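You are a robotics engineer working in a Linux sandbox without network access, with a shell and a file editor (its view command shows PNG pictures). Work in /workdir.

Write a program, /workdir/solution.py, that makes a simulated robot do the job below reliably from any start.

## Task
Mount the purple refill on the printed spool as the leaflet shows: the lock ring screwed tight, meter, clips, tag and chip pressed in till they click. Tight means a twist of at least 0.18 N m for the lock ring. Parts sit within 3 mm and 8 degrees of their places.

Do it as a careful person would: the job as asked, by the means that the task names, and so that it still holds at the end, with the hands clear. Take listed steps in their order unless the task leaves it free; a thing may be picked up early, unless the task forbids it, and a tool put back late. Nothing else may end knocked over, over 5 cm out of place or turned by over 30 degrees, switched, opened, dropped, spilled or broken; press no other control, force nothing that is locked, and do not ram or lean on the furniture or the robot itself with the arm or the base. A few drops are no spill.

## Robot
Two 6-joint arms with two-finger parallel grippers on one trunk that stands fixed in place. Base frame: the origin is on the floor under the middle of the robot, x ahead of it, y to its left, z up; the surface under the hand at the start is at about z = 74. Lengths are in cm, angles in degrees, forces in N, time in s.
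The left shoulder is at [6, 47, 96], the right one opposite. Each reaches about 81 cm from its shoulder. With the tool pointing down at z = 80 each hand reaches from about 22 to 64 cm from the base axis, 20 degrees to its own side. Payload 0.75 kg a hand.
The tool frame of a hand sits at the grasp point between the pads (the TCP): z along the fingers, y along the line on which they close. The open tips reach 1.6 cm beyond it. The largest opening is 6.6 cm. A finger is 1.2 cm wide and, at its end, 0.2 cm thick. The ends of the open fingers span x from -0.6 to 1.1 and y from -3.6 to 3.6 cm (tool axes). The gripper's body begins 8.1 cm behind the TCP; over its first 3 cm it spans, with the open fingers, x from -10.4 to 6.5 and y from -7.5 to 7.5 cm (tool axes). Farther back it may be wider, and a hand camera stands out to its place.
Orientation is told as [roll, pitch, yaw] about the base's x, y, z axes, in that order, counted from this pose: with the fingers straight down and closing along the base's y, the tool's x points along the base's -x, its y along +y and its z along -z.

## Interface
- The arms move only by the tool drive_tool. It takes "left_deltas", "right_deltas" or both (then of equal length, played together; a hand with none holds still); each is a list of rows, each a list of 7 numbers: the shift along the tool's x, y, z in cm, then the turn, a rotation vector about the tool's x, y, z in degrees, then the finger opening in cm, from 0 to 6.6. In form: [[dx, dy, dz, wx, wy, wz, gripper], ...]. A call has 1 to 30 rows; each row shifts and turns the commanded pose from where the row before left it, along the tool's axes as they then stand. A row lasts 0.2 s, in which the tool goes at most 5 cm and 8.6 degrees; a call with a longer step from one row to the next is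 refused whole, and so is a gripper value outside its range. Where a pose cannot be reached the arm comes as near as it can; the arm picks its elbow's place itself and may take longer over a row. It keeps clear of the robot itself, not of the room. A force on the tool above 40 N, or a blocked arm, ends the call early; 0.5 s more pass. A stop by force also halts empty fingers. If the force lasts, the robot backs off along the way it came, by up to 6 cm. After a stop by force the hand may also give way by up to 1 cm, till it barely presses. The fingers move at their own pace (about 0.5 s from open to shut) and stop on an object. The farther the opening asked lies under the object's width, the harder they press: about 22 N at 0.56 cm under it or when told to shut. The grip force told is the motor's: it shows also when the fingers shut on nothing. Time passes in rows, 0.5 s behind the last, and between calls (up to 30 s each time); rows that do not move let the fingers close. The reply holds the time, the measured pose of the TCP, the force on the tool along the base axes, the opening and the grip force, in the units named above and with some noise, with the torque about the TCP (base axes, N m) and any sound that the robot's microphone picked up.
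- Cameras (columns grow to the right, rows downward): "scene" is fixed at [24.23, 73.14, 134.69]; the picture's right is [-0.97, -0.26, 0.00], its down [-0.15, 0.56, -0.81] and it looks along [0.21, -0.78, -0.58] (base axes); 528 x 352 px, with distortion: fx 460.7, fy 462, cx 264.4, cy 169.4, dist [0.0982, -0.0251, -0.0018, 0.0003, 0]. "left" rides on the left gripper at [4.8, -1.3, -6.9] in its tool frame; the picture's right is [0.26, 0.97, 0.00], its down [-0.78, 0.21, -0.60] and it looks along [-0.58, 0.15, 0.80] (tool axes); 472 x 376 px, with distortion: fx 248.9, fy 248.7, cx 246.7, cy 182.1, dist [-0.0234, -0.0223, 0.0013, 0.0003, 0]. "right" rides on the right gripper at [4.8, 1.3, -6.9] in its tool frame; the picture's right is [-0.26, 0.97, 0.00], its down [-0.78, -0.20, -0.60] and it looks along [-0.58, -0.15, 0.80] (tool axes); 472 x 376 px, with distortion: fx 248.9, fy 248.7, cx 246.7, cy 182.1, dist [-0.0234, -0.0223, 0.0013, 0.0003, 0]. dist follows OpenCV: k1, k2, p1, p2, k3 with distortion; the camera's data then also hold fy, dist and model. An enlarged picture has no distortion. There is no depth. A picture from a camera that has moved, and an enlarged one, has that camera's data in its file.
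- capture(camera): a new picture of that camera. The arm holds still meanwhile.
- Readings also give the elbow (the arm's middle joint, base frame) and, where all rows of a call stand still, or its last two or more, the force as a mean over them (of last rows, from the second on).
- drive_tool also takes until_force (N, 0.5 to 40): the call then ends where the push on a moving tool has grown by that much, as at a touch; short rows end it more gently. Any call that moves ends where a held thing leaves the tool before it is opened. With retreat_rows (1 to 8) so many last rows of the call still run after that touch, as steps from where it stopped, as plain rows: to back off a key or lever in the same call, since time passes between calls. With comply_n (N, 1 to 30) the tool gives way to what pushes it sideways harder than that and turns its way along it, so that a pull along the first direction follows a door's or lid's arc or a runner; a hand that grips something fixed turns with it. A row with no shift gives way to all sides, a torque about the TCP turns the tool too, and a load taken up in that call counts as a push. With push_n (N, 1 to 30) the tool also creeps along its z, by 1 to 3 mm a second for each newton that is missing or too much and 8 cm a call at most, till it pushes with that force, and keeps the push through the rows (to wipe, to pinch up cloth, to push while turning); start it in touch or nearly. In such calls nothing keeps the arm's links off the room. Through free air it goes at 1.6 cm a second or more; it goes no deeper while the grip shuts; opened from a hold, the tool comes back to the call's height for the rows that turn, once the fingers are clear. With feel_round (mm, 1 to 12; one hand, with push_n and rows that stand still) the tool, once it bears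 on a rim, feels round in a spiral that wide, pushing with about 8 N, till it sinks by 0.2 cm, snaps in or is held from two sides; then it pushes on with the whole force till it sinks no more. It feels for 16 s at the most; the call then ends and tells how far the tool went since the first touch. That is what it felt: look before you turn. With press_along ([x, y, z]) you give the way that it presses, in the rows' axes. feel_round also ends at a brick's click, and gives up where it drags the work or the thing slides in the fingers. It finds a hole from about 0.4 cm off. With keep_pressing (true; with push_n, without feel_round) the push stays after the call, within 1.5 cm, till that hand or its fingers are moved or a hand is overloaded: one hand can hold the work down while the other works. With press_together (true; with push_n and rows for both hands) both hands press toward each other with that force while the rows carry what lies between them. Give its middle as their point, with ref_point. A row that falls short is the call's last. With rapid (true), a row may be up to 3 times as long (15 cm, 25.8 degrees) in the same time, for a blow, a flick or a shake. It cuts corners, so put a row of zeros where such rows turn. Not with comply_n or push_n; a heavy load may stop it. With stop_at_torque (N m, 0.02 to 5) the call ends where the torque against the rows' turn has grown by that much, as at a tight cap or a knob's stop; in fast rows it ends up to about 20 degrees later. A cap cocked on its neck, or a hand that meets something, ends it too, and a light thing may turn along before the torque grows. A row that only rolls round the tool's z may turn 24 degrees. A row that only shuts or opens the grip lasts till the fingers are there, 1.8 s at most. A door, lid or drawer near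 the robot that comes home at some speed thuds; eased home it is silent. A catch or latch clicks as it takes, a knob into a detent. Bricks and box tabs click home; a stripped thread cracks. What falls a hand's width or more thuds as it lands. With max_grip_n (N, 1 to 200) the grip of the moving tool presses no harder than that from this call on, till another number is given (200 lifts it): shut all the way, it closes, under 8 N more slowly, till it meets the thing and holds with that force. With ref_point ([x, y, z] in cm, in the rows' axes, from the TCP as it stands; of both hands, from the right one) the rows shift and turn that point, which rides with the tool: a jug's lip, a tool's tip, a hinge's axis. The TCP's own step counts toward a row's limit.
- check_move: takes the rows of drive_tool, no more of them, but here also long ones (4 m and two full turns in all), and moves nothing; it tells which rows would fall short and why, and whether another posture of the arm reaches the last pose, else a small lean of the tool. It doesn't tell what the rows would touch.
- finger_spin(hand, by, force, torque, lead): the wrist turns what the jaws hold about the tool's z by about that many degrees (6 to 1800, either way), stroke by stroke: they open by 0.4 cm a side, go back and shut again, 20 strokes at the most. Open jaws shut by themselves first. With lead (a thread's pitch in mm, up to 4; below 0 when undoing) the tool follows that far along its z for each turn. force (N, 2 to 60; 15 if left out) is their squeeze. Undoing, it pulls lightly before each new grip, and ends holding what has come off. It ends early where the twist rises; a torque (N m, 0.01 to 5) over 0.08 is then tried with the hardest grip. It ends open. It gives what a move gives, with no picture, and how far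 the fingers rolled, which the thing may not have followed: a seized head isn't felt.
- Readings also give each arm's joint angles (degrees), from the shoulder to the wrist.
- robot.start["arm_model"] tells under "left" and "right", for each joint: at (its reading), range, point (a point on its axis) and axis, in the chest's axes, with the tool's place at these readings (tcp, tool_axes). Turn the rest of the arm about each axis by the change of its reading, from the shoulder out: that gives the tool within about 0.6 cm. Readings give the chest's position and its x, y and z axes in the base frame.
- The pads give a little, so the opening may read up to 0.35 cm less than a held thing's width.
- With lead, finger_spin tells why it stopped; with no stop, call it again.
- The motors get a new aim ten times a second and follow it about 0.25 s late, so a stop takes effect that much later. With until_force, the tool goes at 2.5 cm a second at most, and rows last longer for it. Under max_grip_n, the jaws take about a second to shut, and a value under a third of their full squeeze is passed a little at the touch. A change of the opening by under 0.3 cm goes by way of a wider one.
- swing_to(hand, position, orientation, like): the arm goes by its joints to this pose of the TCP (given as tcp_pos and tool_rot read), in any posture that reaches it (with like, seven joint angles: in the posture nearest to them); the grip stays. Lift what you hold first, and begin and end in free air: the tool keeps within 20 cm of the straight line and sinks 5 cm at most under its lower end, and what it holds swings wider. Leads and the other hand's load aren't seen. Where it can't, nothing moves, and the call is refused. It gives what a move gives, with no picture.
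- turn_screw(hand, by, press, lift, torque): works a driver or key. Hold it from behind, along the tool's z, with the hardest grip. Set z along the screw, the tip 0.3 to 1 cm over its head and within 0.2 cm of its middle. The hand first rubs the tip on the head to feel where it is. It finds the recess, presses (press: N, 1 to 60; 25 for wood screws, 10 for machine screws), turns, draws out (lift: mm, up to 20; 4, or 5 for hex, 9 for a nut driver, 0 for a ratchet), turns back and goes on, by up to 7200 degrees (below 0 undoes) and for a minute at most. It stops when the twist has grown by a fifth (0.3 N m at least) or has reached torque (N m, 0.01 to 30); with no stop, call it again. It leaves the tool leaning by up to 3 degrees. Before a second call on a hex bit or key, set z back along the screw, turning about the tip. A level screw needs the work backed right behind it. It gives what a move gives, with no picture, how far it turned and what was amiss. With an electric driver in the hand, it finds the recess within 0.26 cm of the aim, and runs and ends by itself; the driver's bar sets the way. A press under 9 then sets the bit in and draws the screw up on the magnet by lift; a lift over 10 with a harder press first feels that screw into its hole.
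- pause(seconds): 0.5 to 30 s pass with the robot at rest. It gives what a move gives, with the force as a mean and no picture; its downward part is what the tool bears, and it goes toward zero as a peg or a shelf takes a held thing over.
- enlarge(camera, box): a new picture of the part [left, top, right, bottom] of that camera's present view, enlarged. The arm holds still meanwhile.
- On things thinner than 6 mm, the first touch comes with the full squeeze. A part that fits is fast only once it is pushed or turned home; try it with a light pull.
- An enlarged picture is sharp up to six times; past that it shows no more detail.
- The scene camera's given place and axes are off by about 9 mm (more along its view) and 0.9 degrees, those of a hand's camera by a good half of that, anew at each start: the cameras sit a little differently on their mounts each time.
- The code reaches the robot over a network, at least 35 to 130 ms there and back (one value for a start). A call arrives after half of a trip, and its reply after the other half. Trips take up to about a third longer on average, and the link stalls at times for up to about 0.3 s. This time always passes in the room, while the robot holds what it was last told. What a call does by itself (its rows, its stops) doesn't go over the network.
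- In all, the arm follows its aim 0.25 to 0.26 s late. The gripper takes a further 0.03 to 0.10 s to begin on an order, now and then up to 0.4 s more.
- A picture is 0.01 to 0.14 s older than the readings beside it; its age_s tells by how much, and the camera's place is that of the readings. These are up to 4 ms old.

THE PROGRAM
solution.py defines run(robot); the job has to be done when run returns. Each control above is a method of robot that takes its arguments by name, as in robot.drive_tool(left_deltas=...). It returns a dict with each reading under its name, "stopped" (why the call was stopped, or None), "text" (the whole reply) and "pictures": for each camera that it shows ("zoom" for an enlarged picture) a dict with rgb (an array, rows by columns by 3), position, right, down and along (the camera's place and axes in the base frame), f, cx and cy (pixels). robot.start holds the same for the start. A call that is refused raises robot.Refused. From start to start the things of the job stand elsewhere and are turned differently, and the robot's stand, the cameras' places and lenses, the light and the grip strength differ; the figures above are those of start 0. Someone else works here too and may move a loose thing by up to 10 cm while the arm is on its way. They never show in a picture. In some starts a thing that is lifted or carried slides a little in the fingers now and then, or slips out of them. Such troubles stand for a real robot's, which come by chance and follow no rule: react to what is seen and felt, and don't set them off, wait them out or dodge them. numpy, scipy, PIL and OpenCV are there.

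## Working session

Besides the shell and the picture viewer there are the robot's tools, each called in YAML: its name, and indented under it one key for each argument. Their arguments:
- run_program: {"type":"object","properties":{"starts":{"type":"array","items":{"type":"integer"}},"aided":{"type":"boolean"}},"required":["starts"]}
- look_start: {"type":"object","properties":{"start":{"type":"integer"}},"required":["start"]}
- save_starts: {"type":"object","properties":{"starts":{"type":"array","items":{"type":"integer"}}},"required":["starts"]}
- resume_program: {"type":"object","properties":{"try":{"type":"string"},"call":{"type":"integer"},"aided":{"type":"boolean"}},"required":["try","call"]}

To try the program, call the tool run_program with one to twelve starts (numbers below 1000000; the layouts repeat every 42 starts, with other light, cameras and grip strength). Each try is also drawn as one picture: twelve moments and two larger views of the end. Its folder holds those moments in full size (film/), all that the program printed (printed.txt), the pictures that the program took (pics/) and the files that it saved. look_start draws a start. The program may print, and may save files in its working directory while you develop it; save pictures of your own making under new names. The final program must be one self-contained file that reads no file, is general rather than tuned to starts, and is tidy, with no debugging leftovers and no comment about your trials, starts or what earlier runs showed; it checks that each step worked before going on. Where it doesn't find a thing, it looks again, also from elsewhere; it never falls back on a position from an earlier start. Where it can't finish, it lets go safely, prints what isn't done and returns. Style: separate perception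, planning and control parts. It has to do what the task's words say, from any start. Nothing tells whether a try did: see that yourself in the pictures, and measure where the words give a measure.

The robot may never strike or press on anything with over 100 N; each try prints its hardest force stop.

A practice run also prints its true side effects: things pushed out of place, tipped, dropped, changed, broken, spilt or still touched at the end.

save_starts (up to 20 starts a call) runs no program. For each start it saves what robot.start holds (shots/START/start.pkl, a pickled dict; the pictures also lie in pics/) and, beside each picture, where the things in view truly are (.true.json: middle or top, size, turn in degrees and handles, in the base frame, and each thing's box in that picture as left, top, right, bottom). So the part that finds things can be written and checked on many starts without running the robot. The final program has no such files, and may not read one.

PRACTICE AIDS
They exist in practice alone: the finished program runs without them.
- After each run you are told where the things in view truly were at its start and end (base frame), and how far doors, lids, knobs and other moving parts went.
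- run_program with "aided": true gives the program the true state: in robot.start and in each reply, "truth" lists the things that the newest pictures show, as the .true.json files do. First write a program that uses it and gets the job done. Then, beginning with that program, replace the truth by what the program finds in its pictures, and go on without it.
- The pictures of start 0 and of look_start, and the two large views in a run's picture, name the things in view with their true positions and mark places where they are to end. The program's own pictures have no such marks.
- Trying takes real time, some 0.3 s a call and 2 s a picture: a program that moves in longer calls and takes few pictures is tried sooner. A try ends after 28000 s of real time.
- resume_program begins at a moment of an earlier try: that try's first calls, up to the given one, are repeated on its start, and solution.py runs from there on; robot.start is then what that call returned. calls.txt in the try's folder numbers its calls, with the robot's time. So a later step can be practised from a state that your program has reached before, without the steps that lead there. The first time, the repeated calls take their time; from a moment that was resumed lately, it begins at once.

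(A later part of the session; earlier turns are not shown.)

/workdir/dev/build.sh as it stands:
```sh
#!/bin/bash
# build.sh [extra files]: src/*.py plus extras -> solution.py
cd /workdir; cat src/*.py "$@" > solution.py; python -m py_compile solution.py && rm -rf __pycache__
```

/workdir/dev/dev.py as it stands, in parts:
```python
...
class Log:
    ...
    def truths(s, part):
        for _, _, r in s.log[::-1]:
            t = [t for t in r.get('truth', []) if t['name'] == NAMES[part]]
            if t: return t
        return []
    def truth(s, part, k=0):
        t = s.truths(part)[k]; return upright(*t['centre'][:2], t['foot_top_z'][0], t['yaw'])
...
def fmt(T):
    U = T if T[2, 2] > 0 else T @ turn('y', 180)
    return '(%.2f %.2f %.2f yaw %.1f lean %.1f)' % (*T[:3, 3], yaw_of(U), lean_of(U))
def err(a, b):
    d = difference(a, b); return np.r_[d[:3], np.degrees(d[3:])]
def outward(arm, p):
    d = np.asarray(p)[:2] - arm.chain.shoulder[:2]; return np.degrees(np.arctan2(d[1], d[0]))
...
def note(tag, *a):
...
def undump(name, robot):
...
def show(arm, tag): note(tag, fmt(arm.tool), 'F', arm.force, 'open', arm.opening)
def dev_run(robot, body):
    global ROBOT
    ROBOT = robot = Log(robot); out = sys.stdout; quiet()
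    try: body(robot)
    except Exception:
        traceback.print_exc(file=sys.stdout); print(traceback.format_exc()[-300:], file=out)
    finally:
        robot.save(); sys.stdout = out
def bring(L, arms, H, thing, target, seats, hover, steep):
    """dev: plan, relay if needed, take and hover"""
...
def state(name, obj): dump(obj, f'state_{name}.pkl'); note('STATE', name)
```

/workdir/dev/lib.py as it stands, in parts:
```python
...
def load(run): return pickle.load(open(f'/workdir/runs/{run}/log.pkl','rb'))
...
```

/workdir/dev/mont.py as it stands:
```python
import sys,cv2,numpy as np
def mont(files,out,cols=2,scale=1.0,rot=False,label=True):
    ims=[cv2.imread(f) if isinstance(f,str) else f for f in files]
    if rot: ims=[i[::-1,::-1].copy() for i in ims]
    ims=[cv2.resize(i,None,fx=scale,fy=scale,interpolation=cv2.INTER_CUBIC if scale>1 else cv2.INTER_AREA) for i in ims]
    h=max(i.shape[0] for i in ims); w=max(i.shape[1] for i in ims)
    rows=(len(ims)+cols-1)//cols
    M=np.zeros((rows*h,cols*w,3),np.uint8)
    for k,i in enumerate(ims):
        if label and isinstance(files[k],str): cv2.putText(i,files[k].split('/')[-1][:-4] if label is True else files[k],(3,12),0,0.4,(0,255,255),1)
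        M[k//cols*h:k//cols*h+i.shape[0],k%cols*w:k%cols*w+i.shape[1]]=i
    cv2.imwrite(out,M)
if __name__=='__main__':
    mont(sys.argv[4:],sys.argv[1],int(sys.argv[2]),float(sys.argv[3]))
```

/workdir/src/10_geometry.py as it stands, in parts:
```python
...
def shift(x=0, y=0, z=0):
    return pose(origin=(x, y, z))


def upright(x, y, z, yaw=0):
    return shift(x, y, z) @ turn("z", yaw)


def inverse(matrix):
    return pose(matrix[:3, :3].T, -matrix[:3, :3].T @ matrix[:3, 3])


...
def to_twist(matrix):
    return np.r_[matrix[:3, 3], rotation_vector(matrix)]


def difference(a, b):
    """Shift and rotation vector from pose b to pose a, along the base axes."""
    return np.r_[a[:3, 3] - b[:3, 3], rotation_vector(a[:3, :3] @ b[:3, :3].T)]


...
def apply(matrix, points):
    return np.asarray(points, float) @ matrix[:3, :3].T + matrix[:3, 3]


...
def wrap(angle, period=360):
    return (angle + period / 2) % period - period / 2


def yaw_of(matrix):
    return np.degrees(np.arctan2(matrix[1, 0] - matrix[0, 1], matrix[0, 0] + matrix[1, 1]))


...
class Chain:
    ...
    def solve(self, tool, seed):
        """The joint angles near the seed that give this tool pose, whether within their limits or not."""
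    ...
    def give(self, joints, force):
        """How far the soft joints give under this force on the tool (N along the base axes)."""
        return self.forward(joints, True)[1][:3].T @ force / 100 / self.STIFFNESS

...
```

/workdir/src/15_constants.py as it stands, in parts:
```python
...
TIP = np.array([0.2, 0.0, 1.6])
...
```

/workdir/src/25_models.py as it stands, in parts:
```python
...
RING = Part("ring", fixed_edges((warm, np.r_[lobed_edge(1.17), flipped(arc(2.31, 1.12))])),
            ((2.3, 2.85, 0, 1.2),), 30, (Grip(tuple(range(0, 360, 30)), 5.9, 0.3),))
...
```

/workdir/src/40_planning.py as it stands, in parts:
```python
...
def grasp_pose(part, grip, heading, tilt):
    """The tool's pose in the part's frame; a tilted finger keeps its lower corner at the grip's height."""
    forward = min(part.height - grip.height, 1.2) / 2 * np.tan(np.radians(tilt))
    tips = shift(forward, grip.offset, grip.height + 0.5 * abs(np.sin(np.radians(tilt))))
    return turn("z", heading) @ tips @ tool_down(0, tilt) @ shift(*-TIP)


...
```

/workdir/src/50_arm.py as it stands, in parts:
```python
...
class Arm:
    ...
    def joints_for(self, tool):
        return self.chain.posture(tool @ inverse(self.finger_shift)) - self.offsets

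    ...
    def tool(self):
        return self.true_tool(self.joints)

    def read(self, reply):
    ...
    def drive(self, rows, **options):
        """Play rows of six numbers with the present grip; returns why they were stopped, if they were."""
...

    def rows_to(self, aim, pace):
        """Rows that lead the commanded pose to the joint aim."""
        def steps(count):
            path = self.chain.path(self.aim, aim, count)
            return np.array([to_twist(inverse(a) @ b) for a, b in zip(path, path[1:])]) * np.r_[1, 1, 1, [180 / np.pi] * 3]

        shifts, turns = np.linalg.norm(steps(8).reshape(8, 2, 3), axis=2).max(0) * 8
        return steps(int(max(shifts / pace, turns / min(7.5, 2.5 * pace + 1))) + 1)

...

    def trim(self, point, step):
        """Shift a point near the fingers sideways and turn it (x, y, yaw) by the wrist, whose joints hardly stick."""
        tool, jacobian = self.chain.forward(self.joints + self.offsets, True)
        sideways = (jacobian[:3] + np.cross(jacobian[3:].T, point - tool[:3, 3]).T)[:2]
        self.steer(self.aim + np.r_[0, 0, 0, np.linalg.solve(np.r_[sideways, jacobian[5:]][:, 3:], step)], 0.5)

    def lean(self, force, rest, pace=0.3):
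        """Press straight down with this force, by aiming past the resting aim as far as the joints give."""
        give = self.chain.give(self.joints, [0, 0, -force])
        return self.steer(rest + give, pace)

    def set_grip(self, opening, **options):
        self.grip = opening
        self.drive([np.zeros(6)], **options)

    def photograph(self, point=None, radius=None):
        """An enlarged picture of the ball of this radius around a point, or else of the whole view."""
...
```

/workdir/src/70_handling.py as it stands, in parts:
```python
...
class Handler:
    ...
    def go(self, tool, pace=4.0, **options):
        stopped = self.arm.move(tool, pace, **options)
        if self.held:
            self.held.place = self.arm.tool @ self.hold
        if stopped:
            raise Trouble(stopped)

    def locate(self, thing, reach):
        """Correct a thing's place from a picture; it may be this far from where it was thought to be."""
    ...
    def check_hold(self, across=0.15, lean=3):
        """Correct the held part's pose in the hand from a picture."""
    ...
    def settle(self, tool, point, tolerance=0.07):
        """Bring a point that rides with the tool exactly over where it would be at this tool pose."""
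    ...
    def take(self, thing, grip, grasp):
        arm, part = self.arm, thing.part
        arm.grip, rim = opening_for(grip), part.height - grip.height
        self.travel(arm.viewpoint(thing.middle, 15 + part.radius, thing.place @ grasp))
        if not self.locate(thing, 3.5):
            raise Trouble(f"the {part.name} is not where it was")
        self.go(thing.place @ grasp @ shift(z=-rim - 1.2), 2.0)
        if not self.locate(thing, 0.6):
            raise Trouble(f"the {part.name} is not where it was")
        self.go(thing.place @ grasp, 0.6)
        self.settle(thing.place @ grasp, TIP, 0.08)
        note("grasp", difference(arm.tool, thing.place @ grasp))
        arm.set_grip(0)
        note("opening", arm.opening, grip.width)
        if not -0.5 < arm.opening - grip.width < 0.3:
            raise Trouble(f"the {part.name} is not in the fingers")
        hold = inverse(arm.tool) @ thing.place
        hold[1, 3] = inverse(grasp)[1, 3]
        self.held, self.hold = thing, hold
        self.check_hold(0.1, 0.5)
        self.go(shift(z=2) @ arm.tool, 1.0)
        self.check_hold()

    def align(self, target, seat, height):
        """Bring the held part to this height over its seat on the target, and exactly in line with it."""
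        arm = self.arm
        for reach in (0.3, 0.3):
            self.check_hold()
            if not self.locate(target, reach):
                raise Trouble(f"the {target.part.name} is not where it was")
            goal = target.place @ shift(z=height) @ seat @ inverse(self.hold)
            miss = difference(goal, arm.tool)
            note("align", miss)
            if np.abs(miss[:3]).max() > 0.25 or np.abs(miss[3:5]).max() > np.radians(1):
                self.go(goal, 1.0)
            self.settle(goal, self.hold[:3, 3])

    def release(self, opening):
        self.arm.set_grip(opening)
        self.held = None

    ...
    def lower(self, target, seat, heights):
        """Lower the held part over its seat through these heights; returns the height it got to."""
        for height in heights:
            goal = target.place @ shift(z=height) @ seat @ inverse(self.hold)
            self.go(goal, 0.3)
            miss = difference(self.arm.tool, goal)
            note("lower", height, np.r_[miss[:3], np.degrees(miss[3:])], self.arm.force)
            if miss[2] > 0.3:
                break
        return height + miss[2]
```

```bash
cd /workdir; cut -c1-200 runs/017_start15/notes.txt; python - <<'E'
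import pickle,numpy as np
np.set_printoptions(precision=2,suppress=True,linewidth=170)
r=pickle.load(open('/workdir/runs/017_start15/res.pkl','rb'))
for k in (('far','peck4'),('far','peckw')): print(k); print(r[k].T)
E
```

```text
far direct mean [-0.08  0.11 -0.69  0.56  0.67 -0.08] step sd [0.12 0.09 0.42 0.23 0.34 0.26]
far peck1 mean [ 0.04  0.02 -0.36  0.36  0.45  0.  ] step sd [0.1  0.08 0.47 0.26 0.35 0.24]
far peck4 mean [ 0.08 -0.11 -0.29  0.28  0.28 -0.05] step sd [0.13 0.09 0.52 0.32 0.43 0.12]
far peckw mean [ 0.14 -0.16 -0.26  0.28  0.24 -0.01] step sd [0.08 0.08 0.57 0.33 0.51 0.09]
far roll mean [ 0.08 -0.11 -0.32  0.49  0.37 -0.32] step sd [0.11 0.1  0.54 0.29 0.47 0.08]
far dith mean [ 0.15  0.03 -0.58  0.48  0.46 -0.02] step sd [0.13 0.1  0.44 0.26 0.36 0.11]
mid direct mean [-0.02 -0.05 -0.63  0.36  0.76 -0.09] step sd [0.13 0.09 0.06 0.07 0.1  0.34]
mid peck1 mean [ 0.15 -0.06  0.03  0.09  0.18 -0.04] step sd [0.1  0.08 0.06 0.09 0.13 0.23]
mid peck4 mean [ 0.28 -0.11  0.19 -0.12 -0.03 -0.14] step sd [0.05 0.07 0.1  0.1  0.12 0.2 ]
mid peckw mean [ 0.26 -0.06  0.22 -0.14 -0.16 -0.02] step sd [0.08 0.09 0.11 0.06 0.12 0.24]
mid roll mean [ 0.27 -0.16  0.29 -0.19 -0.21 -0.34] step sd [0.06 0.07 0.09 0.1  0.13 0.15]
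mid dith mean [ 0.15 -0.05 -0.22  0.07  0.25 -0.06] step sd [0.05 0.06 0.1  0.12 0.11 0.2 ]
('far', 'peck4')
[[-0.15  0.12  0.16 -0.05 -0.03  0.26 -0.02 -0.06  0.08  0.16  0.07  0.39]
 [-0.07 -0.09 -0.19  0.09 -0.05 -0.12 -0.21 -0.18 -0.03 -0.08 -0.21 -0.13]
 [-0.84 -0.04  0.35 -0.96 -0.87  0.41 -0.32 -0.69 -0.79  0.12 -0.15  0.34]
 [ 0.6   0.18  0.02  0.67  0.69 -0.15  0.53  0.4   0.57 -0.06  0.09 -0.18]
 [ 0.61  0.1  -0.11  0.81  0.69 -0.34  0.43  0.63  0.83 -0.21  0.03 -0.18]
 [-0.28 -0.11 -0.06  0.06 -0.17 -0.08 -0.14  0.13  0.07 -0.01 -0.18  0.1 ]]
('far', 'peckw')
[[ 0.15  0.11  0.22  0.13  0.08  0.19  0.21  0.1   0.2   0.    0.17  0.09]
 [-0.09 -0.04 -0.24 -0.16 -0.01 -0.07 -0.17 -0.09 -0.31 -0.18 -0.24 -0.26]
 [-0.7  -0.68  0.24 -0.86 -0.71  0.06  0.41 -0.53  0.41 -0.7   0.26 -0.32]
 [ 0.5   0.66  0.04  0.58  0.42  0.1  -0.22  0.42 -0.07  0.5  -0.05  0.44]
 [ 0.63  0.76 -0.24  0.66  0.53  0.03 -0.47  0.49 -0.19  0.63 -0.29  0.36]
 [ 0.24  0.21  0.11  0.03  0.17 -0.13  0.01 -0.06 -0.2  -0.13 -0.24 -0.17]]
```

```bash
cd /workdir; cat > dev/x6.py <<'E'
def body(robot):
        arms, L, H, seat = undump('/workdir/runs/016_start15/state_over.pkl', robot)
        T = {t.part.name: t for t in L.things}
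        hub, flange = T['hub'], T['flange']; arm = arms[0]; h = H[arm]
        def rel():
            return err(arm.tool @ h.hold, hub.place @ seat)
        for dx, dy, push in ((.2, 0, 6), (-.2, 0, 6), (0, .2, 4), (0, -.2, 4), (.15, .15, 10), (-.15, -.15, 10)):
            for _ in range(2): h.go(hub.place @ shift(z=4) @ seat @ inverse(h.hold), 2)
            h.check_hold(); h.locate(hub, .3); print('hub truth', fmt(robot.truth('hub')))
            g = shift(dx, dy) @ hub.place @ shift(z=3.0) @ seat @ inverse(h.hold)
            h.go(g, .5); h.settle(g, h.hold[:3, 3]); print('start', rel(), arm.force)
            t0 = arm.reply['time_s']
            st = arm.drive([np.zeros(6)] * 3, push_n=push, feel_round=4, press_along=[float(v) for v in arm.tool[:3, :3].T @ [0, 0, -1]])
            print('after', st, rel(), arm.force, 'took %.1f' % (arm.reply['time_s'] - t0)); print([l for l in arm.reply['text'].split('\n') if l.startswith('left') and not l.startswith('left_')])
            h.check_hold()
            z = rel()[2]
            for k in range(4):
                arm.drive([np.r_[arm.tool[:3, :3].T @ [0, 0, 1.0], 0, 0, 0]] ); print('  up', rel(), arm.force)
                if rel()[2] > 3.2: break
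            arm.aim = arm.joints.copy()
def run(robot): dev_run(robot, body)
E
sed -i 's/^    elif tag == .settle.: print/    elif tag == "settle": 0 and print/' dev/dev.py
dev/build.sh dev/dev.py dev/x6.py
```

```text
(no output)
```

resume_program:
  try: "016_start15"
  call: 94
  aided: true

```text
start 15: the program ran to its end; ended at 228 s after 75 calls; force stops 0; side effects: reel side is still touched; picture: runs/018_start15/film.png
truly, at the start (base frame, cm): spool hub middle [48.4, 17.5, 77.5], turned -97.0 degrees; refill coil middle [41.7, 33.5, 76.1], turned -97.0 degrees; spool flange middle [45.4, -1.3, 74.6], turned -19.0 degrees; desiccant pod middle [29.3, 24.3, 76.8], turned -101.0 degrees; lock ring middle [31.3, 12.8, 74.6], turned -70.0 degrees; humidity meter middle [30.9, 48.8, 74.8], turned -135.0 degrees; filament clip middle [34.9, 21.2, 74.6], turned -37.0 degrees; filament clip middle [30.6, -3.8, 74.6], turned 92.0 degrees; material tag middle [27.9, 0.7, 74.6], turned -135.0 degrees; colour chip middle [32.9, 1.6, 74.6], turned -132.0 degrees; blue pulley middle [42.0, 48.0, 74.8], turned 90.0 degrees; leaflet middle [75.5, 25.5, 87.3], turned -97.0 degrees; brown mailer right inner wall middle [37.3, 57.9, 74.1], turned to -0.0 degrees (shut 90.0, open 0.0); brown mailer right wall top middle [37.3, 61.2, 74.1], turned to -0.0 degrees (shut 90.0, open 0.0)
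truly, at the end (base frame, cm): spool hub middle [46.8, 17.3, 77.5], turned -98.0 degrees; refill coil middle [47.0, 17.2, 76.5], turned -97.0 degrees; spool flange middle [47.9, 18.5, 83.3], turned -98.0 degrees; desiccant pod middle [29.3, 24.3, 76.8], turned -101.0 degrees; lock ring middle [31.3, 12.8, 74.6], turned -70.0 degrees; humidity meter middle [30.9, 48.8, 74.8], turned -135.0 degrees; filament clip middle [34.9, 21.2, 74.6], turned -37.0 degrees; filament clip middle [30.6, -3.8, 74.6], turned 92.0 degrees; material tag middle [27.9, 0.7, 74.6], turned -135.0 degrees; colour chip middle [32.9, 1.6, 74.6], turned -132.0 degrees; leaflet middle [75.5, 25.5, 87.3], turned -97.0 degrees; blue pulley middle [42.0, 48.0, 74.8], turned 90.0 degrees; folded blue t-shirt middle [60.0, -29.8, 77.1], turned -89.0 degrees; folded blue t-shirt middle [60.8, -29.3, 75.0], turned -91.0 degrees; brown mailer right inner wall middle [37.3, 57.9, 74.1], turned to -0.0 degrees (shut 90.0, open 0.0)
truly, parts that move: brown mailer right inner wall turns from 90 (shut) to 0 (open) degrees: -0 at the start, -0 to -0 on the way, -0 at the end; brown mailer right wall top turns from 90 (shut) to 0 (open) degrees: -0 at the start, -0 to -0 on the way, -0 at the end
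```

```bash
cd /workdir; cut -c1-330 runs/018_start15/notes.txt
```

```text
#3 hold flange sup 0.80 moved [ 0.08  0.05 -0.05  0.01 -0.03 -0.01] z 82.38
#4 locate hub sup 0.50 moved [ 0.02  0.01 -0.    0.    0.    0.01] z 74.05
hub truth (48.30 17.50 74.00 yaw -97.0 lean 0.0)
start [ 0.22 -0.09  2.81 -0.68 -0.4   0.03] [ 1.6 -1.1  0.8]
   #9 drive_tool ['the left tool went since the first touch: [-0.24, 0.11, -2.46]', 'stopped in row 3 (left hand): it sank and bears again, or is held from two sides; the commanded pose is now the measured one']
after stopped in row 3 (left hand): it sank and bears again, or is held from two sides; the commanded pose is now the measured one [ 0.11 -0.1   0.03 -1.15 -0.66  0.17] [ 2.  -0.3 -0.5] took 7.4
["left joints allow a turn about the tool's z of: [60.0, -280.0]"]
#10 hold flange sup 0.60 moved [-0.02  0.    0.01  0.29 -0.08 -0.02] z 78.69
  up [-0.04 -0.05  0.04 -0.7  -0.25  0.21] [ 4.4 -3.1 -2.6]
  up [-0.24  0.02  0.79 -0.59  0.16  0.32] [ 3.2 -2.6 -3.4]
  up [-0.32  0.09  1.77 -0.57  0.15  0.25] [ 1.7 -1.8 -3.2]
  up [-0.53  0.23  2.54 -0.38  0.5   0.25] [ 0.   0.2 -2.9]
#17 hold flange sup 0.80 moved [-0.04  0.05 -0.04 -0.01  0.01  0.08] z 83.32
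#18 locate hub sup 0.33 moved [-0.1   0.03  0.   -0.   -0.02 -0.  ] z 74.05
hub truth (48.00 17.70 74.00 yaw -98.0 lean 0.0)
start [-0.21 -0.06  2.91 -0.16 -0.17 -0.22] [-1.9  0.3 -0.1]
   #21 drive_tool ['the left tool went since the first touch: [-0.07, 0.06, -0.03]']
after None [-0.14 -0.09 -0.11 -0.1  -0.03  0.82] [-0.5  3.1  8.2] took 19.4
["left joints allow a turn about the tool's z of: [60.0, -280.0]"]
#22 hold flange sup 0.64 moved [ 0.01 -0.08  0.05  0.25 -0.25 -0.37] z 78.59
  up [-0.41 -0.28 -0.01  0.38  0.14  0.31] [2.2 0.7 0.4]
  up [-0.94 -0.29  0.07  0.96  1.14  0.06] [ 2.2 -0.9 -3. ]
  up [-1.21 -0.29  0.91  1.15  1.49 -0.13] [ 2.  -0.8 -3.1]
  up [-1.29 -0.23  1.91  1.17  1.48 -0.1 ] [ 1.3 -0.8 -2.6]
#29 hold flange sup 0.79 moved [-0.02  0.03 -0.   -0.01 -0.05  0.  ] z 83.28
#30 locate hub sup 0.12 moved [ 0.04 -0.06  0.    0.01  0.01 -0.  ] z 74.05
hub truth (47.10 17.40 74.00 yaw -98.0 lean 0.0)
start [-0.02  0.35  2.57  0.24 -0.12 -0.01] [-2.1  1.2  0.4]
   #35 drive_tool ['the left tool went since the first touch: [-1.21, -0.72, -0.38]']
after None [-1.21 -0.45  2.06  0.13  0.04  0.31] [ 3.8 -2.9 -0.3] took 12.6
["left joints allow a turn about the tool's z of: [60.0, -280.0]"]
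#36 hold flange sup 0.74 moved [ 0.01 -0.06  0.02 -2.55  2.38 -0.26] z 80.73
  up [-1.5  -0.37  2.11 -2.04  3.35 -0.02] [ 1.3 -1.3 -2.2]
  up [-1.66 -0.28  3.06 -1.9   3.49 -0.04] [ 1.3 -1.2 -1.7]
  up [-1.73 -0.24  3.82 -1.84  3.69 -0.07] [-0.4 -0.1 -2.7]
#42 hold flange sup 0.78 moved [-0.01  0.03 -0.   -0.06  0.01  0.02] z 83.13
#43 locate hub sup 0.05 moved [ 0.04 -0.03  0.    0.    0.01 -0.  ] z 74.05
hub truth (46.80 17.30 74.00 yaw -98.0 lean 0.0)
start [-0.03 -0.25  3.3  -0.27 -0.38  0.2 ] [1.1 0.  0.4]
   #46 drive_tool ['the left tool went since the first touch: [-0.84, -0.41, -0.02]']
after None [-0.92 -0.68  2.43 -0.34  0.05 -0.42] [ 5.9 -4.1  5.2] took 12.7
["left joints allow a turn about the tool's z of: [70.0, -280.0]"]
#47 hold flange sup 0.82 moved [ 0.02 -0.03  0.01  0.31 -0.21 -0.13] z 81.09
  up [-0.96 -0.09  2.44  0.5   0.66 -0.39] [ 3.4 -2.7 -2.6]
  up [-1.24  0.09  2.95  0.93  1.31 -0.37] [ 1.  -0.6 -2.8]
  up [-1.4   0.18  3.82  1.01  1.38 -0.47] [ 0.5 -1.3 -2.7]
#53 hold flange sup 0.80 moved [-0.04 -0.01 -0.04 -0.01  0.04  0.06] z 83.05
#54 locate hub sup 0.17 moved [-0.01 -0.03  0.    0.   -0.   -0.  ] z 74.05
hub truth (46.80 17.30 74.00 yaw -98.0 lean 0.0)
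start [ 0.2   0.13  2.79 -0.27  0.1  -0.05] [-2.9  1.9 -0.3]
   #59 drive_tool ['the left tool went since the first touch: [-0.41, -0.17, 0.02]']
after None [-0.04 -0.14  2.43 -0.6  -0.69  1.5 ] [-1.7  1.1  4.2] took 17.6
["left joints allow a turn about the tool's z of: [70.0, -280.0]"]
#60 hold flange sup 0.81 moved [ 0.01  0.03  0.06 -0.48  0.46 -0.09] z 81.13
  up [-0.18 -0.05  2.5  -0.84  0.2   1.8 ] [ 2.4 -1.  -0.3]
  up [-0.61  0.19  2.52 -0.15  1.37  1.87] [ 2.2 -0.2 -2.4]
  up [-0.71  0.25  3.52 -0.13  1.36  2.  ] [ 2.1 -1.1 -2.2]
#66 hold flange sup 0.81 moved [ 0.03 -0.02 -0.02 -0.04 -0.07  0.04] z 83.49
#67 locate hub sup 0.21 moved [-0.01  0.1  -0.01 -0.02 -0.    0.  ] z 74.04
hub truth (46.80 17.30 74.00 yaw -98.0 lean 0.0)
start [-0.12 -0.21  3.4  -0.25 -0.2  -0.04] [-1.6  1.   1. ]
   #70 drive_tool ['the left tool went since the first touch: [-0.16, -0.2, 0.02]']
after None [-0.24 -0.43  2.45 -0.86 -0.06 -0.8 ] [-4.6  0.6  7.9] took 17.8
["left joints allow a turn about the tool's z of: [60.0, -280.0]"]
#71 hold flange sup 0.77 moved [-0.05  0.01  0.    0.06  0.1  -0.15] z 81.10
  up [-0.18  0.51  2.44  0.16  0.89 -0.26] [-3.7  0.2  0.4]
  up [-0.49  0.8   2.51  0.9   1.78 -0.23] [-0.6 -0.9 -2.9]
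  up [-0.52  0.91  3.07  1.08  2.14 -0.1 ] [ 1.3 -0.6 -2.7]
  up [-0.55  0.94  4.11  1.1   2.13 -0.16] [-0.1 -0.2 -2. ]
```

```bash
cd /workdir; python - <<'E'
s=open('src/50_arm.py').read()
a=s.index('    def rows_to'); b=s.index('    def trim')
s=s[:a]+'''    def rows(self, first, last, pace):
        """Rows that lead the commanded pose from one joint aim to another."""
        def steps(count):
            path = self.chain.path(first, last, count)
            return np.array([to_twist(inverse(a) @ b) for a, b in zip(path, path[1:])]) * np.r_[1, 1, 1, [180 / np.pi] * 3]

        shifts, turns = np.linalg.norm(steps(8).reshape(8, 2, 3), axis=2).max(0) * 8
        return steps(int(max(shifts / pace, turns / min(7.5, 2.5 * pace + 1))) + 1)

    def between(self, start, end, count):
        return self.chain.path(self.joints_for(start), self.joints_for(end), count, start, end)

    def move(self, goal, pace=4.0, eager=1.0, **options):
        """One move toward the goal. It first takes up this share of the slack that friction leaves in the joints."""
        change = self.joints_for(goal) - self.joints
        slack = np.clip(np.abs(change) / self.NOTICEABLE, 0, 1) * (np.sign(change) * self.DEAD_BAND - self.lag)
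        taut = self.aim + eager * slack
        return self.steer([taut, taut + change] if eager else [taut + change], pace, **options)

    def steer(self, aims, pace=4.0, **options):
        """Lead the command through these joint aims, keeping track of what friction holds back."""
        before, rows = self.joints, [self.rows(a, b, pace) for a, b in zip([self.aim, *aims], aims)]
        stopped = self.drive(np.concatenate(rows), **options)
        moved = self.joints - before
        lag = np.clip(self.lag + aims[-1] - self.aim - moved, -self.DEAD_BAND, self.DEAD_BAND)
        self.lag = np.where(np.abs(moved) > np.radians(0.15), np.sign(moved) * self.DEAD_BAND, lag)
        self.aim = self.joints + self.lag if stopped else aims[-1]
        return stopped

    def feel_round(self, width, push):
        """Let the robot feel downward for a hole."""
        down = [float(value) for value in -self.tool[2, :3]]
        stopped = self.drive(np.zeros((2, 6)), push_n=push, feel_round=width, press_along=down)
        self.aim, self.lag = self.joints, np.zeros(6)
        return stopped

'''+s[b:]
s=s.replace("self.steer(self.aim + np.r_[0, 0, 0, np.linalg.solve(np.r_[sideways, jacobian[5:]][:, 3:], step)], 0.5)","self.steer([self.aim + np.r_[0, 0, 0, np.linalg.solve(np.r_[sideways, jacobian[5:]][:, 3:], step)]], 0.5)")
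s=s.replace("return self.steer(rest + give, pace)","return self.steer([rest + give], pace)")
open('src/50_arm.py','w').write(s)
s=open('src/70_handling.py').read()
a=s.index('    def align'); b=s.index('    def release')
s=s[:a]+'''    def height_over(self, target, seat):
        return (inverse(target.place @ seat) @ self.arm.tool @ self.hold)[2, 3]

    def descend(self, goal, point, tolerance=0.12):
        """Come down to a tool pose without overshooting it."""
        for eager in (0.5, 0, 0, 0):
            self.go(goal, 0.6, eager=eager)
            if self.arm.tool[2, 3] < goal[2, 3] + tolerance:
                break
        self.settle(goal, point)

    def align(self, target, seat, height):
        """Bring the held part to this height over its seat on the target, and exactly in line with it."""
        for extra in (0.8, 0):
            self.check_hold()
            if not self.locate(target, 0.3):
                note("target unseen")
            goal = target.place @ shift(z=height + extra) @ seat @ inverse(self.hold)
            self.descend(goal, self.hold[:3, 3], 0.3 + extra)
            note("align", difference(self.arm.tool, goal))

'''+s[b:]
s=s.replace('''        self.go(thing.place @ grasp, 0.6)
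        self.settle(thing.place @ grasp, TIP, 0.08)
''','''        self.descend(thing.place @ grasp, TIP)
''')
s=s.replace("self.go(goal, 0.3)\n            miss","self.go(goal, 0.3, eager=0)\n            miss")
s=s.replace("if miss[2] > 0.3:","if miss[2] > 0.45:")
open('src/70_handling.py','w').write(s)
E
cat >> dev/dev.py <<'E'
def put_in(h, target, seat, entry, last):
    arm = h.arm
    h.align(target, seat, entry + .5)
    h.lower(target, seat, [entry - .4]); z = h.lower(target, seat, [entry - .5])
    if z > entry - .25:
        st = arm.feel_round(4, 6); z = h.height_over(target, seat); note('felt', st and st[:70], z)
    if z > entry - .25: return z
    if z > last + .3: z = h.lower(target, seat, list(np.arange(z - .7, last, -.7)) + [last])
    return z
def tr_(robot, *names):
    robot.capture(camera='scene')
    print('   truth', ' | '.join(n + ' ' + ' '.join(str((t['centre'][:2], t['foot_top_z'], t['yaw'], t['tilt'])) for t in robot.truths(n)) for n in names))
E
cat > dev/x7.py <<'E'
def body(robot):
        arms, L, H, seat = undump('/workdir/runs/016_start15/state_over.pkl', robot)
        T = {t.part.name: t for t in L.things}
        hub, flange, ring = T['hub'], T['flange'], T['ring']; arm = arms[0]; h = H[arm]
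        z = put_in(h, hub, seat, 2.5, -.1); print('reached', z)
        h.release(6.6); show(arm, 'released')
        arm.move(shift(z=6) @ arm.tool); flange.place = hub.place @ seat; h.locate(flange, .6); tr_(robot, 'hub', 'flange')
        state('flange', (arms, L, H))
        hub.place = upright(*flange.place[:2, 3], 74, yaw_of(flange.place))
        h, arm, seat = bring(L, arms, H, ring, flange, [upright(0, 0, 1.15, y) for y in range(0, 360, 30)], 2, 0)
        state('over', (arms, L, H, seat))
        h.align(flange, seat, 1.35 + .5)
        for z in (1.1, .8, .5): h.lower(flange, seat, [z])
        h.check_hold(); tr_(robot, 'hub', 'flange', 'ring')
        state('on', (arms, L, H, seat))
        for k in range(5):
            arm.read(robot.finger_spin(hand=arm.hand, by=360, lead=3, torque=.25)); show(arm, 'spun'); tr_(robot, 'hub', 'ring')
            print(arm.reply['text'].split('\n')[-1], arm.reply['stopped']); arm.photograph(apply(arm.tool, TIP), 5)
def run(robot): dev_run(robot, body)
E
dev/build.sh dev/dev.py dev/x7.py
```

```text
(no output)
```

resume_program:
  try: "016_start15"
  call: 94
  aided: true

```text
start 15: the program ran to its end; ended at 221 s after 66 calls; force stops 0; side effects: reel hub is still touched; reel ring is still touched; picture: runs/019_start15/film.png
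truly, at the start (base frame, cm): spool hub middle [48.4, 17.5, 77.5], turned -97.0 degrees; refill coil middle [41.7, 33.5, 76.1], turned -97.0 degrees; spool flange middle [45.4, -1.3, 74.6], turned -19.0 degrees; desiccant pod middle [29.3, 24.3, 76.8], turned -101.0 degrees; lock ring middle [31.3, 12.8, 74.6], turned -70.0 degrees; humidity meter middle [30.9, 48.8, 74.8], turned -135.0 degrees; filament clip middle [34.9, 21.2, 74.6], turned -37.0 degrees; filament clip middle [30.6, -3.8, 74.6], turned 92.0 degrees; material tag middle [27.9, 0.7, 74.6], turned -135.0 degrees; colour chip middle [32.9, 1.6, 74.6], turned -132.0 degrees; blue pulley middle [42.0, 48.0, 74.8], turned 90.0 degrees; leaflet middle [75.5, 25.5, 87.3], turned -97.0 degrees; brown mailer right inner wall middle [37.3, 57.9, 74.1], turned to -0.0 degrees (shut 90.0, open 0.0); brown mailer right wall top middle [37.3, 61.2, 74.1], turned to -0.0 degrees (shut 90.0, open 0.0)
truly, at the end (base frame, cm): spool hub middle [48.4, 19.5, 77.5], turned -95.0 degrees; refill coil middle [48.4, 19.5, 76.5], turned -93.0 degrees; spool flange middle [48.4, 19.5, 79.2], turned -95.0 degrees; desiccant pod middle [29.3, 24.3, 76.8], turned -101.0 degrees; lock ring middle [48.4, 19.5, 81.1], turned 16.0 degrees; humidity meter middle [30.9, 48.8, 74.8], turned -135.0 degrees; filament clip middle [34.9, 21.2, 74.6], turned -37.0 degrees; filament clip middle [30.6, -3.8, 74.6], turned 92.0 degrees; material tag middle [27.9, 0.7, 74.6], turned -135.0 degrees; colour chip middle [32.9, 1.6, 74.6], turned -132.0 degrees; leaflet middle [75.5, 25.5, 87.3], turned -97.0 degrees; blue pulley middle [42.0, 48.0, 74.8], turned 90.0 degrees; folded blue t-shirt middle [60.0, -29.8, 77.1], turned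 -89.0 degrees; folded blue t-shirt middle [60.8, -29.3, 75.0], turned -91.0 degrees; brown mailer right inner wall middle [37.3, 57.9, 74.1], turned to -0.0 degrees (shut 90.0, open 0.0)
truly, parts that move: brown mailer right inner wall turns from 90 (shut) to 0 (open) degrees: -0 at the start, -0 to -0 on the way, -0 at the end; brown mailer right wall top turns from 90 (shut) to 0 (open) degrees: -0 at the start, -0 to -0 on the way, -0 at the end
```

```bash
cd /workdir; cut -c1-400 runs/019_start15/notes.txt; python dev/mont.py pics/m.png 4 0.55 $(ls runs/019_start15/o*.jpg | tail -12)
```

```text
#1 hold flange sup 0.83 moved [ 0.04  0.05 -0.07 -0.   -0.05 -0.03] z 82.87
#2 locate hub sup 0.44 moved [-0.03  0.03 -0.   -0.   -0.01 -0.01] z 74.05
#2 target unseen
#6 align [ 0.01  0.01 -0.5   0.39  0.17  0.11]
#7 hold flange sup 0.80 moved [ 0.01 -0.03  0.05  0.02 -0.02  0.07] z 82.00
#8 locate hub sup 0.51 moved [ 0.    0.01 -0.   -0.   -0.   -0.05] z 74.05
#10 align [-0.01  0.01  0.02  0.3  -0.24 -0.37]
#11 lower 2.1 [ 0.04 -0.06  0.11 -0.04  0.15  0.08] [ 0.6 -0.4  1.3]
#12 lower 2.0 [-0.04 -0.02 -0.08 -0.33  0.14  0.22] [ 1.3 -0.5  0.4]
#13 lower 1.2241939931642662 [-0.08  0.13 -0.02  0.18  0.46  0.12] [-2.7  0.2  0.3]
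#14 lower 0.5241939931642663 [ 0.12  0.01 -0.05  0.09 -0.1   0.24] [-1.1  0.4  0.5]
#15 lower -0.1 [ 0.19 -0.03  0.28 -0.01 -0.52  0.24] [ 1.  -0.7  0.3]
reached 0.18313110619457404
#16 released (48.13 18.27 80.81 yaw -128.0 lean 16.5) F [ 1.6 -1.4  1.6] open 6.6
#18 locate flange sup 0.75 moved [ 0.18  0.05  0.01 -0.19  0.25  0.05] z 78.65
   truth hub ([48.5, 17.6], [74.0, 81.1], -97.0, 0) | flange ([48.5, 17.6], [78.5, 79.9], -98.0, 1)
#19 STATE flange
ring left True (31.41 12.64 75.90 yaw -55.0 lean 0.0) (48.30 18.08 81.70 yaw -7.4 lean 0.3) plan 0.1s
#22 locate flange sup 0.82 moved [ 0.04  0.02 -0.03 -0.14  0.12  0.01] z 78.63
#25 locate ring sup 0.78 moved [-0.33  0.41  0.12  0.02  0.01  0.76] z 74.12
#27 locate ring sup 0.79 moved [-0.01 -0.   -0.07 -0.02  0.08  0.13] z 74.05
#28 grasp [-0.05  0.01 -0.08 -0.18 -0.13  0.1 ]
#29 opening 5.86 5.9
#30 hold ring sup 0.87 moved [ 0.05  0.01 -0.03 -0.01  0.17 -0.04] z 74.02
#32 hold ring sup 0.82 moved [-0.08  0.02 -0.03 -0.1   0.09 -0.03] z 75.83
#32 lifted (31.01 13.11 77.58 yaw -54.1 lean 0.1) F [ 0.3  0.1 -3.3] open 5.86
#35 over (48.21 17.90 84.87 yaw -7.1 lean 0.6) F [-0.3 -1.6  0.9] open 5.86
#35 STATE over
#36 hold ring sup 0.77 moved [ 0.04 -0.03 -0.02 -0.06  0.01 -0.01] z 83.09
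#37 locate flange sup 0.82 moved [ 0.02  0.01 -0.03 -0.05  0.02 -0.06] z 78.60
#41 align [ 0.11  0.16 -0.22  0.54 -0.15  0.17]
#42 hold ring sup 0.82 moved [0.   0.03 0.03 0.12 0.01 0.06] z 82.20
#43 locate flange sup 0.82 moved [-0.01  0.03  0.   -0.03  0.02  0.02] z 78.60
#46 align [-0.02 -0.02  0.03 -0.16 -0.31  0.06]
#47 lower 1.1 [ 0.02 -0.    0.16 -0.06 -0.23  0.04] [ 1.7 -1.2  1.1]
#48 lower 0.8 [ 0.   -0.02  0.19 -0.06 -0.22 -0.07] [-1.8  1.2  4.7]
#49 lower 0.5 [ 0.05 -0.06  0.44 -0.08 -0.32 -0.07] [-2.   2.1 12.2]
#50 hold ring sup 0.78 moved [ 0.02  0.01  0.    0.19  0.07 -0.05] z 80.69
   truth hub ([48.6, 17.6], [74.0, 81.1], -97.0, 0) | flange ([48.6, 17.6], [78.5, 79.9], -97.0, 1) | ring ([48.6, 17.6], [80.7, 81.9], -23.0, 0)
#51 STATE on
   #52 finger_spin ['fingers rolled: 360.0', 'strokes: 3']
#52 spun (47.46 18.09 82.78 yaw 165.4 lean 0.8) F [ 4.1 -2.6  0.3] open 6.6
   truth hub ([48.5, 17.4], [74.0, 81.1], -99.0, 0) | ring ([48.5, 17.4], [80.4, 81.6], -15.0, 0)
strokes: 3 None
   #55 finger_spin ['fingers rolled: 0.0', 'strokes: 0', 'stopped: the grip shut on nothing']
#55 spun (47.85 17.52 82.14 yaw -14.2 lean 1.8) F [-1.1  1.2  1.6] open 0.93
   truth hub ([48.4, 19.5], [74.0, 81.1], -95.0, 0) | ring ([48.4, 19.5], [80.5, 81.7], 16.0, 0)
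stopped: the grip shut on nothing the grip shut on nothing
   #58 finger_spin ['fingers rolled: 0.0', 'strokes: 0', 'stopped: the jaws are shut, and hold nothing']
#58 spun (47.85 17.51 82.14 yaw -14.5 lean 1.8) F [-1.9  0.3  2.1] open 0.93
   truth hub ([48.4, 19.5], [74.0, 81.1], -95.0, 0) | ring ([48.4, 19.5], [80.5, 81.7], 16.0, 0)
stopped: the jaws are shut, and hold nothing the jaws are shut, and hold nothing
   #61 finger_spin ['fingers rolled: 0.0', 'strokes: 0', 'stopped: the jaws are shut, and hold nothing']
#61 spun (47.85 17.51 82.14 yaw -14.5 lean 1.8) F [-1.9  1.   1.7] open 0.93
   truth hub ([48.4, 19.5], [74.0, 81.1], -95.0, 0) | ring ([48.4, 19.5], [80.5, 81.7], 16.0, 0)
stopped: the jaws are shut, and hold nothing the jaws are shut, and hold nothing
   #64 finger_spin ['fingers rolled: 0.0', 'strokes: 0', 'stopped: the jaws are shut, and hold nothing']
#64 spun (47.86 17.50 82.14 yaw -14.5 lean 1.8) F [ 2.2 -0.9  2.9] open 0.93
   truth hub ([48.4, 19.5], [74.0, 81.1], -95.0, 0) | ring ([48.4, 19.5], [80.5, 81.7], 16.0, 0)
stopped: the jaws are shut, and hold nothing the jaws are shut, and hold nothing
```

View /workdir/pics/m.png

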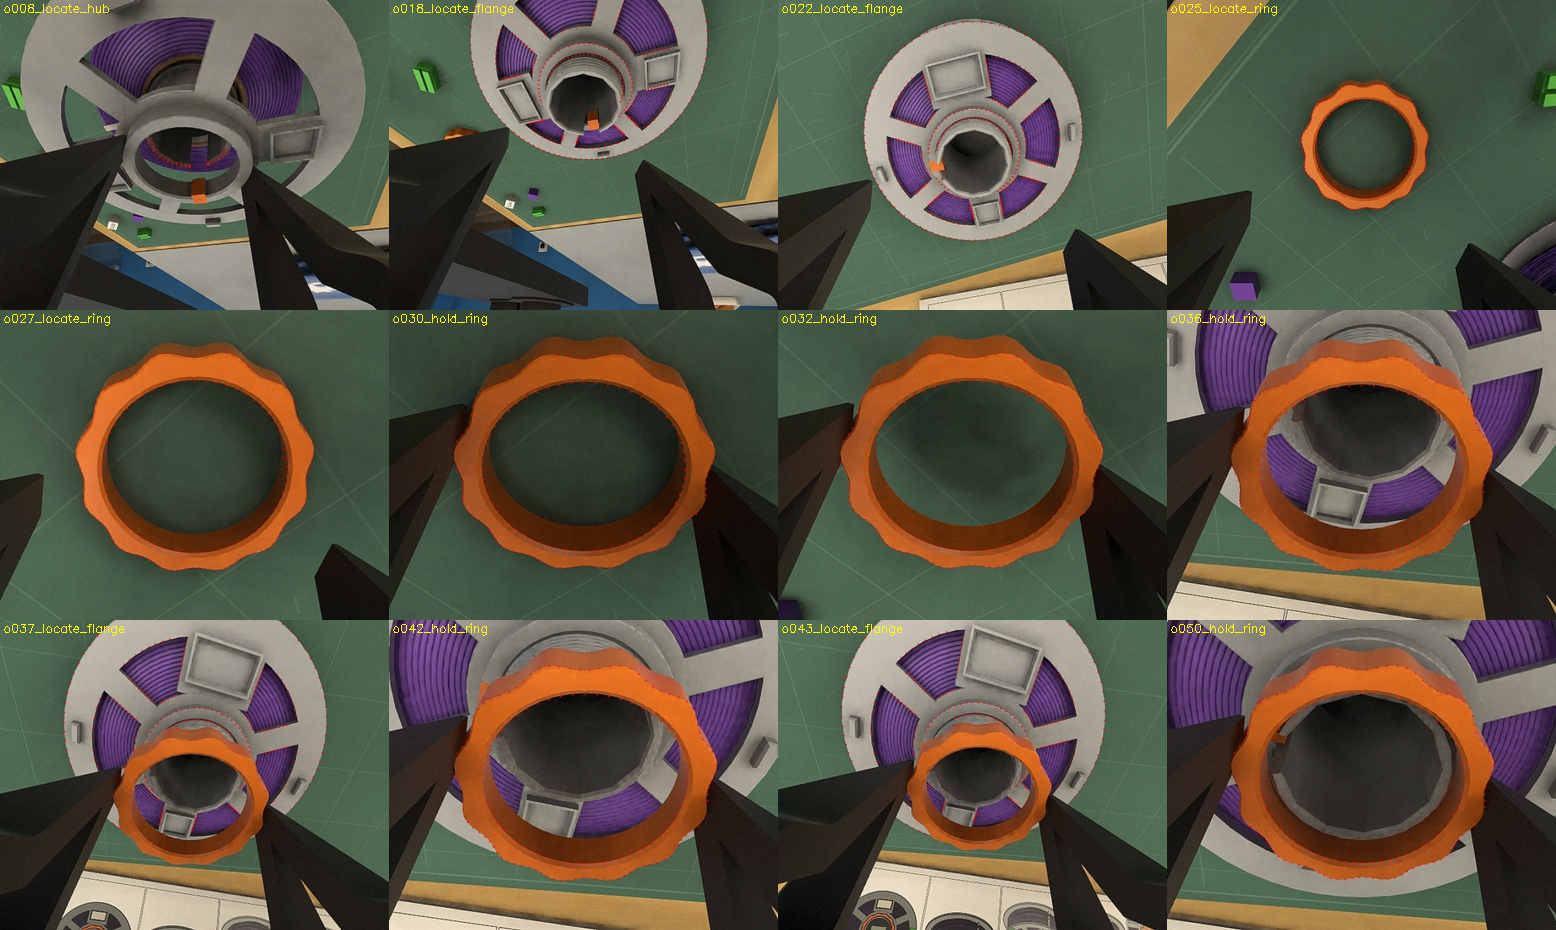

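```bash
cd /workdir; cat > dev/x8.py <<'E'
def body(robot):
        arms, L, H, seat = undump('/workdir/runs/019_start15/state_on.pkl', robot)
        T = {t.part.name: t for t in L.things}
        hub, flange, ring = T['hub'], T['flange'], T['ring']; arm = arms[0]; h = H[arm]
        arm.steer([arm.aim - arm.chain.give(arm.joints, [0, 0, -7])], .3); show(arm, 'eased')
        out = outward(arm, ring.middle); rest = None
        for stroke in range(6):
            while arm.joints[5] * np.sign(arm.chain.axes[5, 2] * -1) < np.radians(130):
                st = arm.steer([arm.aim + np.radians([0, 0, 0, 0, 0, 30 * np.sign(arm.chain.axes[5, 2] * -1)])], 3)
                print('  J6 %.0f lag %.2f Tz %.2f z %.2f' % (np.degrees(arm.joints[5]), np.degrees(arm.aim[5] - arm.joints[5]), arm.torque[2], arm.tool[2, 3]), arm.force, st or '')
                if arm.torque[2] > .6: break
            arm.steer([arm.aim - arm.chain.give(arm.joints, [0, 0, -3])], .3)
            ring.place = arm.tool @ h.hold; h.release(6.6); h.go(shift(z=3) @ arm.tool, 1)
            h.locate(flange, 1); h.locate(ring, 1); tr_(robot, 'hub', 'ring'); print('ring over flange', ring.place[2, 3] - flange.place[2, 3])
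            ring.place = upright(*ring.place[:3, 3], yaw_of(ring.place))
            hd = round(wrap(out + 135 - yaw_of(ring.place)) / 30) * 30
            g = grasp_pose(RING, RING.grips[0], hd, 0) @ shift(x=.2)
            h.go(shift(z=2.5) @ ring.place @ g); h.locate(ring, .6); ring.place = upright(*ring.place[:3, 3], yaw_of(ring.place))
            h.descend(ring.place @ g, np.array([0, 0, 1.6])); note('grasp', difference(arm.tool, ring.place @ g))
            arm.set_grip(0); h.held = ring; h.hold = inverse(arm.tool) @ ring.place
            arm.lean(4, arm.aim); show(arm, 'gripped')
            state('s%d' % stroke, (arms, L, H))
def run(robot): dev_run(robot, body)
E
dev/build.sh dev/dev.py dev/x8.py
```

```text
(no output)
```

resume_program:
  try: "019_start15"
  call: 145
  aided: true

```text
start 15: the program ran to its end; ended at 349 s after 144 calls; force stops 0; side effects: reel ring is still touched; picture: runs/020_start15/film.png
truly, at the start (base frame, cm): spool hub middle [48.4, 17.5, 77.5], turned -97.0 degrees; refill coil middle [41.7, 33.5, 76.1], turned -97.0 degrees; spool flange middle [45.4, -1.3, 74.6], turned -19.0 degrees; desiccant pod middle [29.3, 24.3, 76.8], turned -101.0 degrees; lock ring middle [31.3, 12.8, 74.6], turned -70.0 degrees; humidity meter middle [30.9, 48.8, 74.8], turned -135.0 degrees; filament clip middle [34.9, 21.2, 74.6], turned -37.0 degrees; filament clip middle [30.6, -3.8, 74.6], turned 92.0 degrees; material tag middle [27.9, 0.7, 74.6], turned -135.0 degrees; colour chip middle [32.9, 1.6, 74.6], turned -132.0 degrees; blue pulley middle [42.0, 48.0, 74.8], turned 90.0 degrees; leaflet middle [75.5, 25.5, 87.3], turned -97.0 degrees; brown mailer right inner wall middle [37.3, 57.9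, 74.1], turned to -0.0 degrees (shut 90.0, open 0.0); brown mailer right wall top middle [37.3, 61.2, 74.1], turned to -0.0 degrees (shut 90.0, open 0.0)
truly, at the end (base frame, cm): spool hub middle [49.9, 18.6, 77.5], turned 67.0 degrees; refill coil middle [50.0, 18.7, 76.5], turned 68.0 degrees; spool flange middle [49.9, 18.6, 79.2], turned 67.0 degrees; desiccant pod middle [29.3, 24.3, 76.8], turned -101.0 degrees; lock ring middle [49.9, 18.6, 80.4], turned 132.0 degrees; humidity meter middle [30.9, 48.8, 74.8], turned -135.0 degrees; filament clip middle [34.9, 21.2, 74.6], turned -37.0 degrees; filament clip middle [30.6, -3.8, 74.6], turned 92.0 degrees; material tag middle [27.9, 0.7, 74.6], turned -135.0 degrees; colour chip middle [32.9, 1.6, 74.6], turned -132.0 degrees; leaflet middle [75.5, 25.5, 87.3], turned -97.0 degrees; blue pulley middle [42.0, 48.0, 74.8], turned 90.0 degrees; folded blue t-shirt middle [60.0, -29.8, 77.1], turned -89.0 degrees; folded blue t-shirt middle [60.8, -29.3, 75.0], turned -91.0 degrees; brown mailer right inner wall middle [37.3, 57.9, 74.1], turned to -0.0 degrees (shut 90.0, open 0.0)
truly, parts that move: brown mailer right inner wall turns from 90 (shut) to 0 (open) degrees: -0 at the start, -0 to -0 on the way, -0 at the end; brown mailer right wall top turns from 90 (shut) to 0 (open) degrees: -0 at the start, -0 to -0 on the way, -0 at the end
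```

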